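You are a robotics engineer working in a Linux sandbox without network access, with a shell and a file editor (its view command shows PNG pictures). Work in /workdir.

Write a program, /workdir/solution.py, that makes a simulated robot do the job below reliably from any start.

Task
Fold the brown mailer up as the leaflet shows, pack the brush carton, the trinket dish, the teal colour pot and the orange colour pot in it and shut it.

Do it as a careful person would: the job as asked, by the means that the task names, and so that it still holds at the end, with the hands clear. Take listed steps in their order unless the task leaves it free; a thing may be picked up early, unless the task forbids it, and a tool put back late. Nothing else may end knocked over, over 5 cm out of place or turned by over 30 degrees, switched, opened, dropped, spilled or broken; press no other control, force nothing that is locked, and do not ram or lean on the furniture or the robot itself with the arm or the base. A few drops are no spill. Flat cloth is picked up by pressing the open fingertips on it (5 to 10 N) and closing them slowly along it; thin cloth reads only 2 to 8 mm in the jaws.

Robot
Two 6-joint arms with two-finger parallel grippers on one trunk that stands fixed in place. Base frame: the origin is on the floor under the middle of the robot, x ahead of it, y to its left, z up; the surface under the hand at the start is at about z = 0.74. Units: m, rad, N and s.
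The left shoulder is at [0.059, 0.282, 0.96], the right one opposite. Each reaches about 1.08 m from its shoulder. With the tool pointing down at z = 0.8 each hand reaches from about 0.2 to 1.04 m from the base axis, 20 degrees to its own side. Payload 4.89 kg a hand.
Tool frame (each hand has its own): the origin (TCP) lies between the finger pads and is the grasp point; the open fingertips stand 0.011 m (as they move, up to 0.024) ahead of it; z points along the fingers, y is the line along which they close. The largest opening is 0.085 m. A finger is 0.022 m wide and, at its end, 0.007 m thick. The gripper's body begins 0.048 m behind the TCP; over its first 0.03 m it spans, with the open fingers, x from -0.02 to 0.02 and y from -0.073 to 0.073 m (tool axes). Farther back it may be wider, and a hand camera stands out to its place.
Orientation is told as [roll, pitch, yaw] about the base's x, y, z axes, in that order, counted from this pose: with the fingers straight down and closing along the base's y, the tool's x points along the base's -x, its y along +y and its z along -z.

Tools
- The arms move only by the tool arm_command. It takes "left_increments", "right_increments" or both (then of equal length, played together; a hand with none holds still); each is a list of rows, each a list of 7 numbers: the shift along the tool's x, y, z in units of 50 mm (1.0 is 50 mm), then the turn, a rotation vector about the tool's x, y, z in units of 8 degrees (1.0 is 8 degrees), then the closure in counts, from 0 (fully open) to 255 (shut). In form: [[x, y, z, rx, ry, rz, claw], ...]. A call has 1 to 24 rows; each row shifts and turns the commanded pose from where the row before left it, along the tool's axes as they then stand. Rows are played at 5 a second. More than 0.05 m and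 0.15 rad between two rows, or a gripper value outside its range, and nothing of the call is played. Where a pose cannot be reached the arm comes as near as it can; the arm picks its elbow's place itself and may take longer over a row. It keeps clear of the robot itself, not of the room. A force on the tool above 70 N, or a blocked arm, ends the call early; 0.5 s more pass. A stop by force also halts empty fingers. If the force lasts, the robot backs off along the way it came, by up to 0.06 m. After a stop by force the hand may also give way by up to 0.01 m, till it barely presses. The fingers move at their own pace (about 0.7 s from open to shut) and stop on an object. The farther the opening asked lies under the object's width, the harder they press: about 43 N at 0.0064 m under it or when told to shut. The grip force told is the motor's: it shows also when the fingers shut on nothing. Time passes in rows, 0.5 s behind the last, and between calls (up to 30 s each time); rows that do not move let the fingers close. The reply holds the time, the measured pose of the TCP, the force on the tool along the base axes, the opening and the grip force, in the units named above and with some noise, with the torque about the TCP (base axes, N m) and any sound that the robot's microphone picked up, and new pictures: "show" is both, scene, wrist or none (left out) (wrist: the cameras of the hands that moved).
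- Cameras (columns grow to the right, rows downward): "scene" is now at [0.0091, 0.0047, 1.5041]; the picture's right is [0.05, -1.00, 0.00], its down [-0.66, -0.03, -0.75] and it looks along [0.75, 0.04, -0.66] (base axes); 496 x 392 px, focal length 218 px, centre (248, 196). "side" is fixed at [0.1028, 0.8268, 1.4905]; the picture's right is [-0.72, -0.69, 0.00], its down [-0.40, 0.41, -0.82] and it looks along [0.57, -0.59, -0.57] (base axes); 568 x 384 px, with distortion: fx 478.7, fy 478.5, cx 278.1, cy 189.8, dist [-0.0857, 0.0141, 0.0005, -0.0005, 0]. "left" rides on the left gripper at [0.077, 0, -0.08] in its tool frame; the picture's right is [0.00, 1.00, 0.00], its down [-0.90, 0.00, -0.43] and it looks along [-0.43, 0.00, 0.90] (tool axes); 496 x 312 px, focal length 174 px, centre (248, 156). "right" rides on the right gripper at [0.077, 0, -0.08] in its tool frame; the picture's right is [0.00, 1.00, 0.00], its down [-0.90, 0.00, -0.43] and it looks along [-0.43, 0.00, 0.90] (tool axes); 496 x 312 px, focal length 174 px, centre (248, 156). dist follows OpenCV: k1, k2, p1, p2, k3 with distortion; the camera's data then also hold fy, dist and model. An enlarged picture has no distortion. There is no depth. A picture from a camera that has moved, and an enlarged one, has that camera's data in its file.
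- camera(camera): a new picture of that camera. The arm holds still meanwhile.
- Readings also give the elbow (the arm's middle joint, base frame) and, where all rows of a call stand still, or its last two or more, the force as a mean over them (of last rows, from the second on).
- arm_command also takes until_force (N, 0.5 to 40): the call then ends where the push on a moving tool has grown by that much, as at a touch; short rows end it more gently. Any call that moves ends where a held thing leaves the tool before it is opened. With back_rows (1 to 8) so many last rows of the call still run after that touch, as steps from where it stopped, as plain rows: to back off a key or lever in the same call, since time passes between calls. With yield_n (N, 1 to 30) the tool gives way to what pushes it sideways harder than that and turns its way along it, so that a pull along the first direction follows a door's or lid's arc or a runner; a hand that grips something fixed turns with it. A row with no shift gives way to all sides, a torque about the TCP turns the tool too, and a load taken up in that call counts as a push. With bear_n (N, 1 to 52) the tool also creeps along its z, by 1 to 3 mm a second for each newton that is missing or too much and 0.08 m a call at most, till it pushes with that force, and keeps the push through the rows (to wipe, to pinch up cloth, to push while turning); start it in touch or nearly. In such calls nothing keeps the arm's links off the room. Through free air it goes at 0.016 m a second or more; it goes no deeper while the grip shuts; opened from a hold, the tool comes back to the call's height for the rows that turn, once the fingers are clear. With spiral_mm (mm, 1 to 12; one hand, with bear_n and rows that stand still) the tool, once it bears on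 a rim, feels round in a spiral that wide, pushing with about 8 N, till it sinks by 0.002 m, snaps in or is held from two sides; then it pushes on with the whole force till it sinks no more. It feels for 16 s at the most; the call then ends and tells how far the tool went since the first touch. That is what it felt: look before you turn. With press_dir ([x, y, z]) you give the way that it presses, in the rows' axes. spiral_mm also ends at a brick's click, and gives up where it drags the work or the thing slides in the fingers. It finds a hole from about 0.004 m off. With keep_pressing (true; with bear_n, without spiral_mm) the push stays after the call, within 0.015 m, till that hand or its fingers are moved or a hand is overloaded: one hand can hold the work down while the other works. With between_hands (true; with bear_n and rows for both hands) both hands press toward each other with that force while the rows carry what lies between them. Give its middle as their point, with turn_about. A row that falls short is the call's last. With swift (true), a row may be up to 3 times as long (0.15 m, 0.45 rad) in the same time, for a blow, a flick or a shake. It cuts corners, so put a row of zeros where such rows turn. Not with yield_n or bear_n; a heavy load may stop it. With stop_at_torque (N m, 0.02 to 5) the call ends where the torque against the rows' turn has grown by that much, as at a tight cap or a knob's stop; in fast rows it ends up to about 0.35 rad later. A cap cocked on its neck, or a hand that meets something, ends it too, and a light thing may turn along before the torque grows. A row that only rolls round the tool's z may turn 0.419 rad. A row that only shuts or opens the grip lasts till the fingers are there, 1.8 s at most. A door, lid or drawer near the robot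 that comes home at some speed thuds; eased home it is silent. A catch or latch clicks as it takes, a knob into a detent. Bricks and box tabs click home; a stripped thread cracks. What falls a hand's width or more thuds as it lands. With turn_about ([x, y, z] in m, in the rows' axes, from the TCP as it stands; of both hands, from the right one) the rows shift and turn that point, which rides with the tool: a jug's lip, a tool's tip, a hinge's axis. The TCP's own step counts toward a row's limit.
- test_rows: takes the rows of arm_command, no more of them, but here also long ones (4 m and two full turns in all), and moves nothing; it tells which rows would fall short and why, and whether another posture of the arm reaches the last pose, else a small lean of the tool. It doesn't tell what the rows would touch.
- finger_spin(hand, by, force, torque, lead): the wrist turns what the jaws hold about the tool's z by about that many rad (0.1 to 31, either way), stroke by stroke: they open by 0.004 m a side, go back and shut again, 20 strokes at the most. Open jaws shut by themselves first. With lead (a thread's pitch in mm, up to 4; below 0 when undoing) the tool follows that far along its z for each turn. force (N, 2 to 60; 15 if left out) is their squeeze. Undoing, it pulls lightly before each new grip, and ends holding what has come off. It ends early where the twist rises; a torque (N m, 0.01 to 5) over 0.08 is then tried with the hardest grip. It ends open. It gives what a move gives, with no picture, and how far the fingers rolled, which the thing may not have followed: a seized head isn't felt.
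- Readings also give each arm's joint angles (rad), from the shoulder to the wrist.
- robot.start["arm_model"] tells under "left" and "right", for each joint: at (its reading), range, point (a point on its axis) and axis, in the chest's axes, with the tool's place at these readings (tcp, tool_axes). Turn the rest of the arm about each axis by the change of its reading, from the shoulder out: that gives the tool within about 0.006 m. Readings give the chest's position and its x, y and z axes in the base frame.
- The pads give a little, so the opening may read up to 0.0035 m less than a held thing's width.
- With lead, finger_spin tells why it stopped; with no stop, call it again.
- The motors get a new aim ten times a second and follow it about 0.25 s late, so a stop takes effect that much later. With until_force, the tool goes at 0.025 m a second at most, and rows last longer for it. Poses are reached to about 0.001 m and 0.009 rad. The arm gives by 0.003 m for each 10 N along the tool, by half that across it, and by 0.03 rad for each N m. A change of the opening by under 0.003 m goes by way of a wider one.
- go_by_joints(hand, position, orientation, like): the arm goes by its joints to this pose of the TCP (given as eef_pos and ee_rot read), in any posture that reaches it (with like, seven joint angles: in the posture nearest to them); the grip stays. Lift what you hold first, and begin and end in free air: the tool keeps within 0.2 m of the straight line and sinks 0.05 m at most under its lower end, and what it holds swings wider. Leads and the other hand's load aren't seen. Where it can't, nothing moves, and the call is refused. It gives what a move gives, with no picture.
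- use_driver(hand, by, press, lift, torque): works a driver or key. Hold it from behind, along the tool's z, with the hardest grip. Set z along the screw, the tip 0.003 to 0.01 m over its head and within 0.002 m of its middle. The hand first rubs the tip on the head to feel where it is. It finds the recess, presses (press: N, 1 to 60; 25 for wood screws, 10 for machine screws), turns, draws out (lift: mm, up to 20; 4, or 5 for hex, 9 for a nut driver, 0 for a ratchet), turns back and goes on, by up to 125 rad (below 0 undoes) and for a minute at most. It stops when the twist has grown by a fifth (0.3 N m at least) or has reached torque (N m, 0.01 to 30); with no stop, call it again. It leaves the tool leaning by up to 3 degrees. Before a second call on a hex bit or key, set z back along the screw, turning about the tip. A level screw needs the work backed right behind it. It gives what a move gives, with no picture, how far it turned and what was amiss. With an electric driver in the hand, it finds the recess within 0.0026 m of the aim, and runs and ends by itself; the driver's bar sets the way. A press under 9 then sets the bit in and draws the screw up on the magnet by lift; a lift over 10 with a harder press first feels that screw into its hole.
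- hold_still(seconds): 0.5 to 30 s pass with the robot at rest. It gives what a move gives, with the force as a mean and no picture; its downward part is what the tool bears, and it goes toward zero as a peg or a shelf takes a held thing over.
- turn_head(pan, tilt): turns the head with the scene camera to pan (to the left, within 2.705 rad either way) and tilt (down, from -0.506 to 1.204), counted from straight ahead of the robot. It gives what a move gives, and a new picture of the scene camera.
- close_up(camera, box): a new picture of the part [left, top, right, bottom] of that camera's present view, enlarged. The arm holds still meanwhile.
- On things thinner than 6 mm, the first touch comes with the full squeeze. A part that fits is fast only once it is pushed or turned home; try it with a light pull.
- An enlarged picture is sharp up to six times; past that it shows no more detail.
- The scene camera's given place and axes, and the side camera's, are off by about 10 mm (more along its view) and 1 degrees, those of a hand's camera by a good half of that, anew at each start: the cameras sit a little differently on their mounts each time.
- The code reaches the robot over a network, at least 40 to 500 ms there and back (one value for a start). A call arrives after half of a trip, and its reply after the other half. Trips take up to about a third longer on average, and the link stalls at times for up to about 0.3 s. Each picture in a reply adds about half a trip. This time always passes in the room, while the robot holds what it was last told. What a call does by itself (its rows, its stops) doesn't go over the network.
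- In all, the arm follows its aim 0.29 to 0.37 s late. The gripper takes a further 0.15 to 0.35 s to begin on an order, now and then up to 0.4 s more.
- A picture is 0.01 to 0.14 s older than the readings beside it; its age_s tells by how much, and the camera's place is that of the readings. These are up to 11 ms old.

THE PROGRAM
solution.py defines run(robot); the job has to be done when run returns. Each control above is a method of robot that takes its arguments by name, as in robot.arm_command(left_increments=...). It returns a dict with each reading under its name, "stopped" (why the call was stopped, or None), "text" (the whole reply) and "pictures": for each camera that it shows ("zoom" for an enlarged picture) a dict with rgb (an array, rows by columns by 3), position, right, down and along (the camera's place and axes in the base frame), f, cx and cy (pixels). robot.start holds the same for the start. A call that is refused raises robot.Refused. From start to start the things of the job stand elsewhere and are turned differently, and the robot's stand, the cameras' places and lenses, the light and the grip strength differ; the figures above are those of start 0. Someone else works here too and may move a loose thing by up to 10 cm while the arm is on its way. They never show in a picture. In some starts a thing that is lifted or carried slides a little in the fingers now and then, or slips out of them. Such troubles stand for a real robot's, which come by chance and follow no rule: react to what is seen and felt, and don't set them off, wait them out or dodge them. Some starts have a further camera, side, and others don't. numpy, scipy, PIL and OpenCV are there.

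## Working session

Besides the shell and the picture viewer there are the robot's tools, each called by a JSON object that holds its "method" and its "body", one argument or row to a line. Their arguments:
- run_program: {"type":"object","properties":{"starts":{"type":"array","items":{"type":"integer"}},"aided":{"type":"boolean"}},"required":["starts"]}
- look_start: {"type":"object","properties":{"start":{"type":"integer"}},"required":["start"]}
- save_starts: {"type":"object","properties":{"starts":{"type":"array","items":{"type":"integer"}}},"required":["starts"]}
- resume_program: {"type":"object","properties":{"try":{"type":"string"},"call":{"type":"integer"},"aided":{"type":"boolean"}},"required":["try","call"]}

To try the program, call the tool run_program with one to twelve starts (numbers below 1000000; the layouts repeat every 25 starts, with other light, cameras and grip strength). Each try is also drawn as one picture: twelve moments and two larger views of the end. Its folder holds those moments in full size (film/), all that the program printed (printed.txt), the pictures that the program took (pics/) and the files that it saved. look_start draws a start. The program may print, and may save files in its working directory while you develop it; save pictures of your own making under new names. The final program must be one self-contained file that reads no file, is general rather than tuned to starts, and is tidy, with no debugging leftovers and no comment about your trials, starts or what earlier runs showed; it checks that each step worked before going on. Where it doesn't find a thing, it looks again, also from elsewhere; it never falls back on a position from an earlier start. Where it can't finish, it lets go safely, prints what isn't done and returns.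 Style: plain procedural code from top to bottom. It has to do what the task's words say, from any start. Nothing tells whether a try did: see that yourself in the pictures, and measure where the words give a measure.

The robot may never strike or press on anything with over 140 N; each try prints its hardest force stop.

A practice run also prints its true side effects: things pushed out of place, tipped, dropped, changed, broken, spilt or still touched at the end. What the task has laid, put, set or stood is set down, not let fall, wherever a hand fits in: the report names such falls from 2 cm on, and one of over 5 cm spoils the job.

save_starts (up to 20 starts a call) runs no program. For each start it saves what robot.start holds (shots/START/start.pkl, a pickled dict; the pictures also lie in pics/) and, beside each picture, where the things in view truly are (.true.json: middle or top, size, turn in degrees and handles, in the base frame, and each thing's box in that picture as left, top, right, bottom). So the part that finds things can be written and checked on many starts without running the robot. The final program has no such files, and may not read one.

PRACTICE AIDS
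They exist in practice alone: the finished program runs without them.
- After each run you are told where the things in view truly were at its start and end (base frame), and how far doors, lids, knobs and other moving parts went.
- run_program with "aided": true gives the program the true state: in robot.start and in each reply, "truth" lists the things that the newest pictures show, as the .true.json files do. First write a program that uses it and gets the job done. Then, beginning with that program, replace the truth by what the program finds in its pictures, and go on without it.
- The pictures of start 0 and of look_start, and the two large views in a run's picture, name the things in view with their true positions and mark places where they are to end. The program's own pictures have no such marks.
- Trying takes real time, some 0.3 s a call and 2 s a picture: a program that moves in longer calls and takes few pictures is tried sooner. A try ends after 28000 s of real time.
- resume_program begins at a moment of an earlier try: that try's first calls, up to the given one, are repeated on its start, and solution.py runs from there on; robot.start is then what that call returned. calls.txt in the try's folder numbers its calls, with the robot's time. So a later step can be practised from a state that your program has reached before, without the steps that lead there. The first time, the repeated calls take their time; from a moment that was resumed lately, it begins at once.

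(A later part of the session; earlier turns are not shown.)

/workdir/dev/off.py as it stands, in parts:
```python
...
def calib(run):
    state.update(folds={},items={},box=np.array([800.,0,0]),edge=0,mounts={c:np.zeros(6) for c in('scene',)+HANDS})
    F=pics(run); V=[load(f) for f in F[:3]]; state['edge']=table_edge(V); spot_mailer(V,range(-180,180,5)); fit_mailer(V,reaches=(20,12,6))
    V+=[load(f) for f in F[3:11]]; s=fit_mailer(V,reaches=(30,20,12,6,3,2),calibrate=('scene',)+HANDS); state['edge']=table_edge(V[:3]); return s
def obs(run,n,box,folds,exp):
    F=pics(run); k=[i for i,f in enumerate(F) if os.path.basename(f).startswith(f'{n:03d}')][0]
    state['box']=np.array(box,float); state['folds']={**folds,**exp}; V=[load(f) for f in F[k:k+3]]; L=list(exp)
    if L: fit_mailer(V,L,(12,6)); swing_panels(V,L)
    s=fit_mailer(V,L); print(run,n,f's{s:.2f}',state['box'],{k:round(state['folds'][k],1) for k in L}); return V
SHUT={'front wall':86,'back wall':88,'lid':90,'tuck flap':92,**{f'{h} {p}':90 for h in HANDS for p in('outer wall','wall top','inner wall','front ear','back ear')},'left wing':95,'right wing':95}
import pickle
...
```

View /workdir/view/m.png

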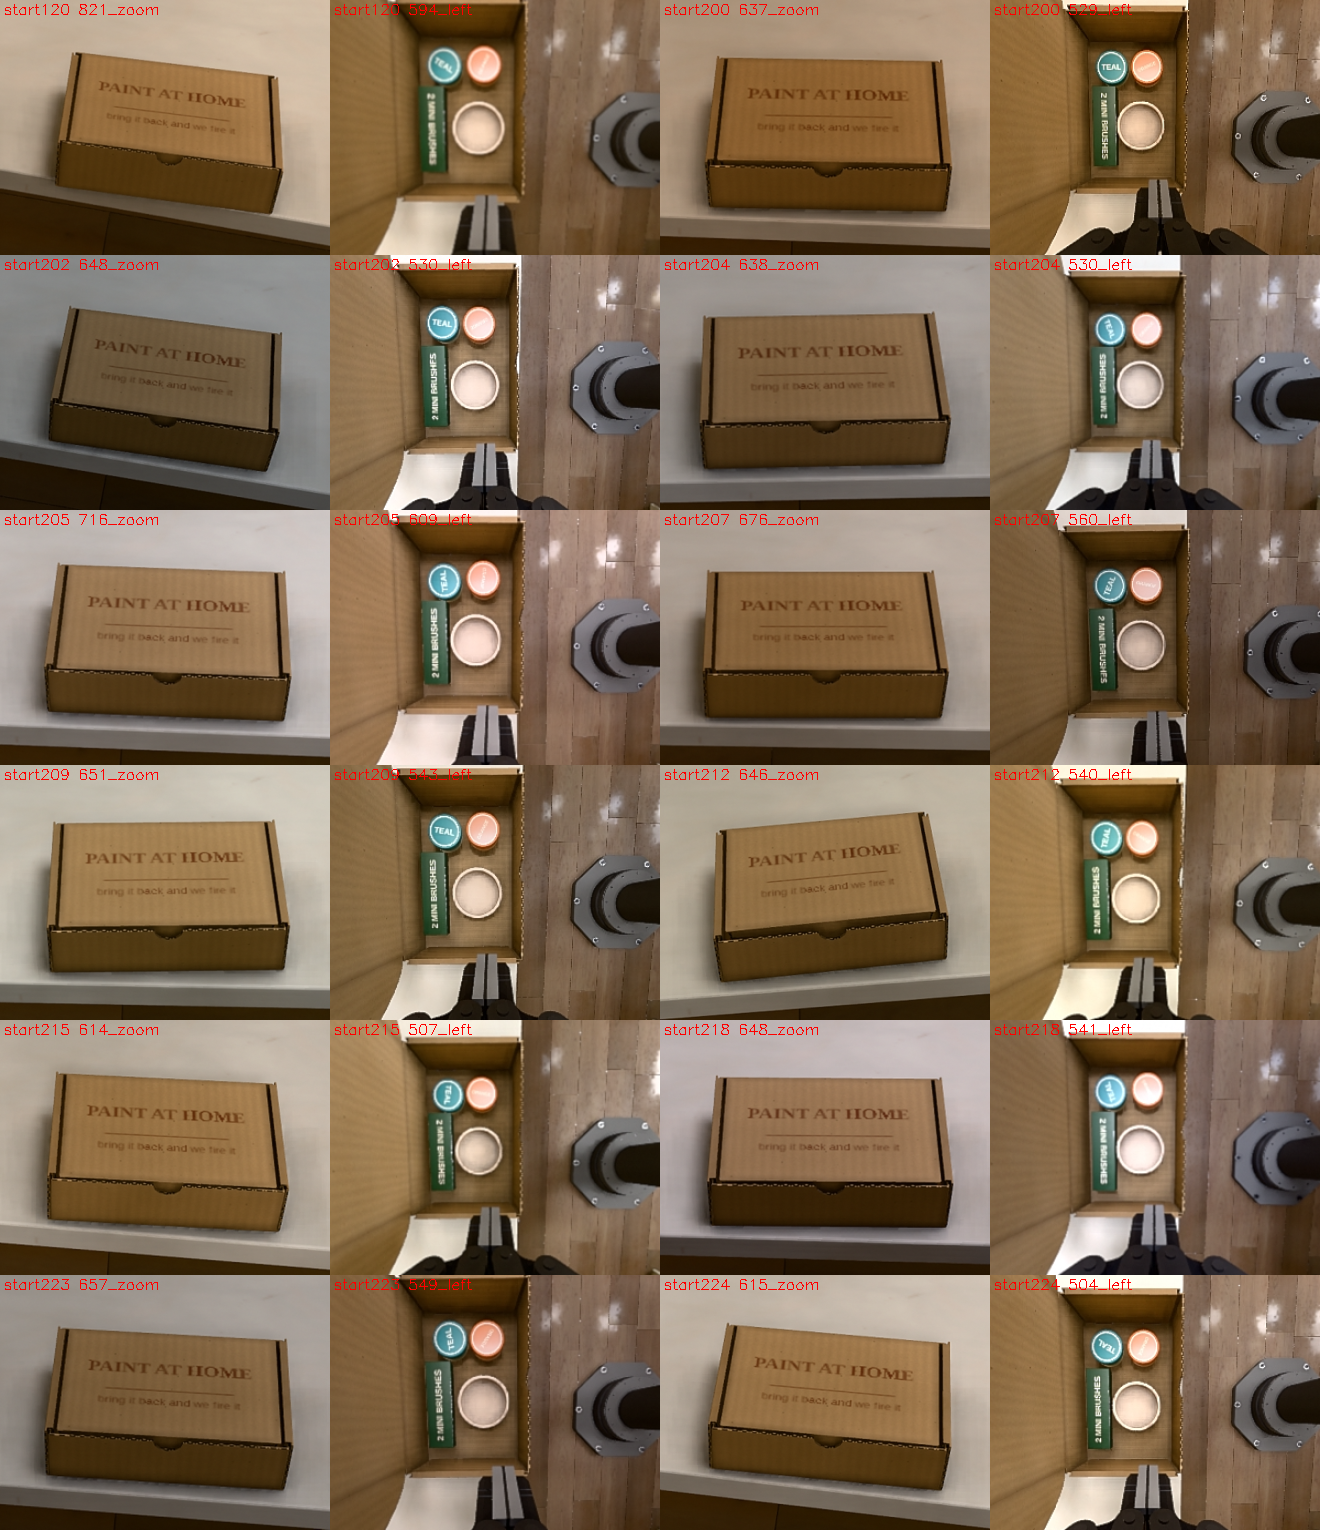

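```bash
cd /workdir && cat > /tmp/h.py <<'E'
exec(open('/workdir/dev/off.py').read())
for run,n,b in (('104_start212',646,(666,-1,2)),('104_start209',651,(665,2,2))):
    calib(run); obs(run,n,b,SHUT,{'lid':88,'back wall':90})
ims=[]
for run,names in (('104_start212',('646_zoom','647_left','648_right')),('104_start120',('675_zoom','676_left','677_right','698_zoom','699_left','700_right','735_zoom','736_left','737_right','810_zoom','811_left','812_right'))):
    for n in names:
        im=cv2.imread(f'/workdir/runs/{run}/pics/{n}.png')
        im=cv2.resize(im,(440,300),interpolation=cv2.INTER_AREA); cv2.putText(im,run[-3:]+' '+n,(3,14),0,0.5,(0,0,255),1); ims.append(im)
cv2.imwrite('/workdir/view/m.png',np.vstack([np.hstack(ims[i:i+3]) for i in range(0,len(ims),3)]))
E
python /tmp/h.py; ls runs/104_start212
```

```text
104_start212 646 s0.55 [665.5  -2.5   2.4] {'lid': np.float64(89.1), 'back wall': np.float64(87.0)}
104_start209 651 s0.85 [664.7   1.4   2.2] {'lid': np.float64(90.0), 'back wall': np.float64(92.1)}
calls.txt
film
film.png
pics
printed.txt
solution.py
```

View /workdir/view/m.png

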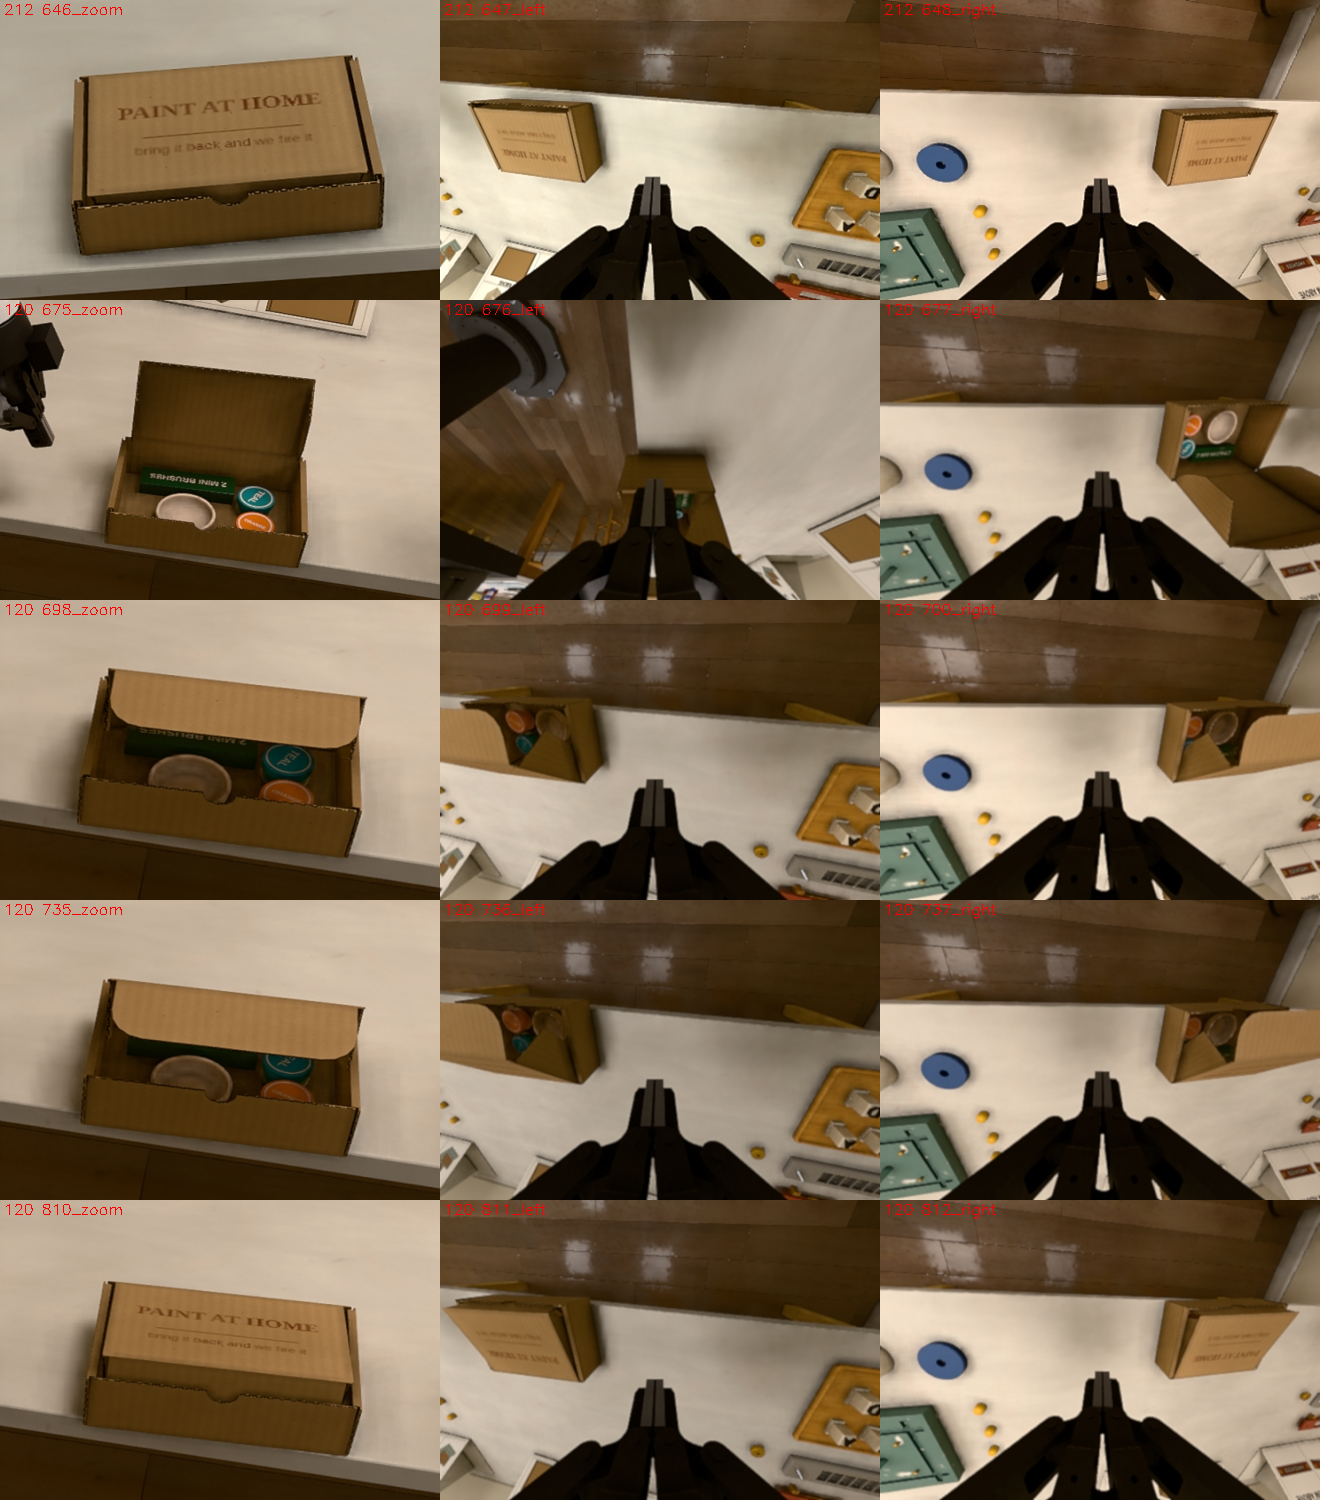

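```bash
cd /workdir && tail -14 runs/104_start212/calls.txt && python - <<'E'
import cv2
im=cv2.imread('/workdir/runs/104_start212/pics/646_zoom.png'); im2=cv2.imread('/workdir/runs/104_start212/pics/647_left.png'); im3=cv2.imread('/workdir/runs/104_start212/pics/648_right.png')
import numpy as np
a=cv2.resize(im,(800,600),interpolation=cv2.INTER_CUBIC)
b=cv2.resize(im2[90:200,20:200],(490,300),interpolation=cv2.INTER_CUBIC); c=cv2.resize(im3[95:205,295:475],(490,300),interpolation=cv2.INTER_CUBIC)
cv2.imwrite('/workdir/view/m.png',np.hstack([a,np.vstack([b,c])]))
E
sed -n '60,200p' dev/debug.py | tail -45
```

```text
579 972.6 s camera
580 973.1 s camera
581 975.7 s arm_command
582 976.0 s close_up
583 976.4 s camera
584 976.8 s camera
585 980.9 s arm_command
586 984.6 s hold_still
587 987.0 s arm_command
588 989.3 s arm_command
589 989.5 s close_up
590 989.9 s camera
591 990.3 s camera
592 993.1 s arm_command
_check=check_aim
def check_aim(hand):
    fr=[x for x in traceback.extract_stack() if x.name not in("move","move_both","set_jaws","check_aim")][-1]
    d=(hand[0],state["readings"][hand],*(measured(hand)[0]-aim(hand)[0]).round(1),*np.degrees(Rotation.from_matrix(measured(hand)[1]@aim(hand)[1].T).as_rotvec()).round(2),round(np.linalg.norm(force(hand)),1),fr.name,fr.lineno); _check(hand)
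    with open("aim.txt","a") as f: print(DBG["calls"],*d,file=f)
_park=park
def park(name):
    log("   PP park",name,state["items"][name]); _park(name)
_pick=pick
def pick(name,fp):
    g=_pick(name,fp); log("   pick",name,state["items"][name],f"cam {bearing(g[1][:,0]):.0f} z{g[0][2]-740:.0f} w{jaws(PACKING[name]['hand']):.1f}"); return g
DU={}
def shifted(f):
    def g(hand):
        b=state["box"]; state["box"]=np.append(box_point(SIDE[hand]*DU.get(hand,0),0)[:2],b[2]); f(hand); state["box"]=b
    return g
press_ridge=shifted(press_ridge); stand_side=shifted(stand_side); lift_side=shifted(lift_side); close_side=shifted(close_side); squeeze_side=shifted(squeeze_side)
_expect=expect
def expect(c,m):
    if not c: log(f"   XX #{DBG['calls']}",m,[round(jaws(h),1) for h in HANDS],force("left"),force("right"))
    _expect(c,m)
def logged(step,k):
    def f(*a):
        log(f"{k} {step.__name__}{a or ''} #{DBG['calls']} t{DBG['t']:.0f}")
        pickle.dump(({k:v for k,v in state.items() if k!="robot"},DBG["calls"],DBG["n"]),open(f"state{k:02d}.pkl" if not os.path.exists(f"state{k:02d}.pkl") else f"state{k:02d}r.pkl","wb"))
        if k>=STOP: raise SystemExit
        try: return step(*a)
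        except Trouble as t:
            log("   TT",t); DBG["fails"]=DBG.get("fails",0)+1
            if DBG["fails"]>MAXFAIL: print("TROUBLE",t); raise SystemExit
            raise
    f.__name__=step.__name__; return f
_run=run; _begin=begin
def run(robot):
    global begin,JOB
    JOB=[(logged(s[0],k),*s[1:]) for k,s in enumerate(JOB)]
    if RESUME:
        def begin(r):
            s,DBG["calls"],DBG["n"]=pickle.load(open(f"/workdir/runs/{RESUME[0]}/state{RESUME[1]:02d}.pkl","rb")); state.update(s,robot=r); state["slipped"]={}; state.setdefault("pressing",None)
            if state["aim"] is None: note(r.start); state["aim"]={h:opened(measured(h),0) for h in HANDS}; state["readings"]=dict.fromkeys(HANDS,1)
        JOB=JOB[RESUME[1]:]
    try: _run(Proxy(robot))
    except SystemExit: pass
    except Trouble as t: print("TROUBLE",t)
    log("end",DBG["t"])
```

View /workdir/view/m.png

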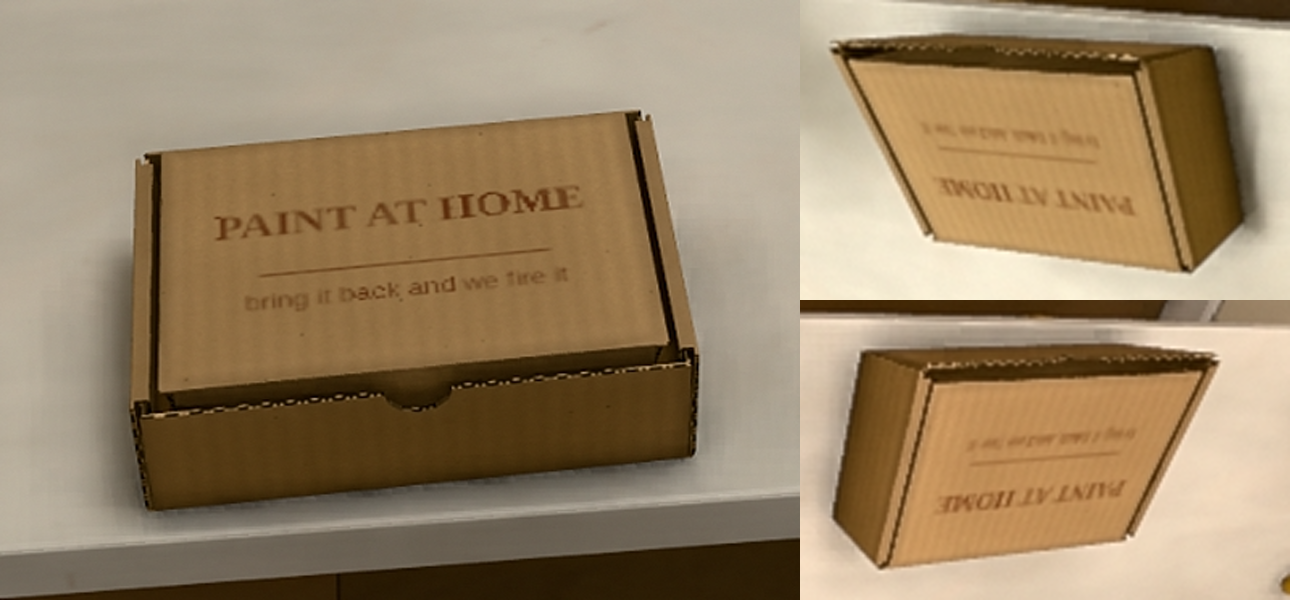

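```bash
cd /workdir && cmp solution.py runs/104_start212/solution.py && echo "same as tried" ; grep -nE "open\(|pickle|truth|DBG|imwrite|imread|probe\(|banish|print\(" solution.py; wc -l solution.py; grep -H . runs/104_*/printed.txt | grep -v "folded, packed and shut"
```

```text
same as tried
600:def footprint(name, place):
612:    outline = footprint(name, place)
808:    others = [footprint(other, place) for other, place in state["items"].items() if other != name]
959:            outline = footprint(name, place)
981:    outline = cKDTree(footprint(name, state["items"][name]))
983:             if other != name and outline.query(footprint(other, place))[0].min() < 20 and choose_grip(other, place, False) is not None]
994:                   if ground.query(footprint(name, place))[0].min() < 16 or choose_grip(name, place, True) is None]
1499:        if stray == "brush carton" and max(abs(in_box_frame(point)[0]) for point in footprint(stray, place)) > 102:
1509:    return all((abs(in_box_frame(point)) > (105, 75)).any() for point in footprint(name, state["items"][name]))
1675:        print(f"{action.__name__}: {trouble}")
1698:            print("Not done:", "; ".join(" ".join([step.__name__, *arguments]).replace("_", " ") for step, *arguments in JOB[done:]))
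1700:    print("The mailer is folded, packed and shut.")
1700 solution.py
runs/104_start120/printed.txt:pack: what the hand held has slipped out
runs/104_start120/printed.txt:shut_lid: the tuck flap has not gone in
runs/104_start120/printed.txt:shut_lid: the tuck flap has not gone in
runs/104_start120/printed.txt:shut_lid: the tuck flap has not gone in
```

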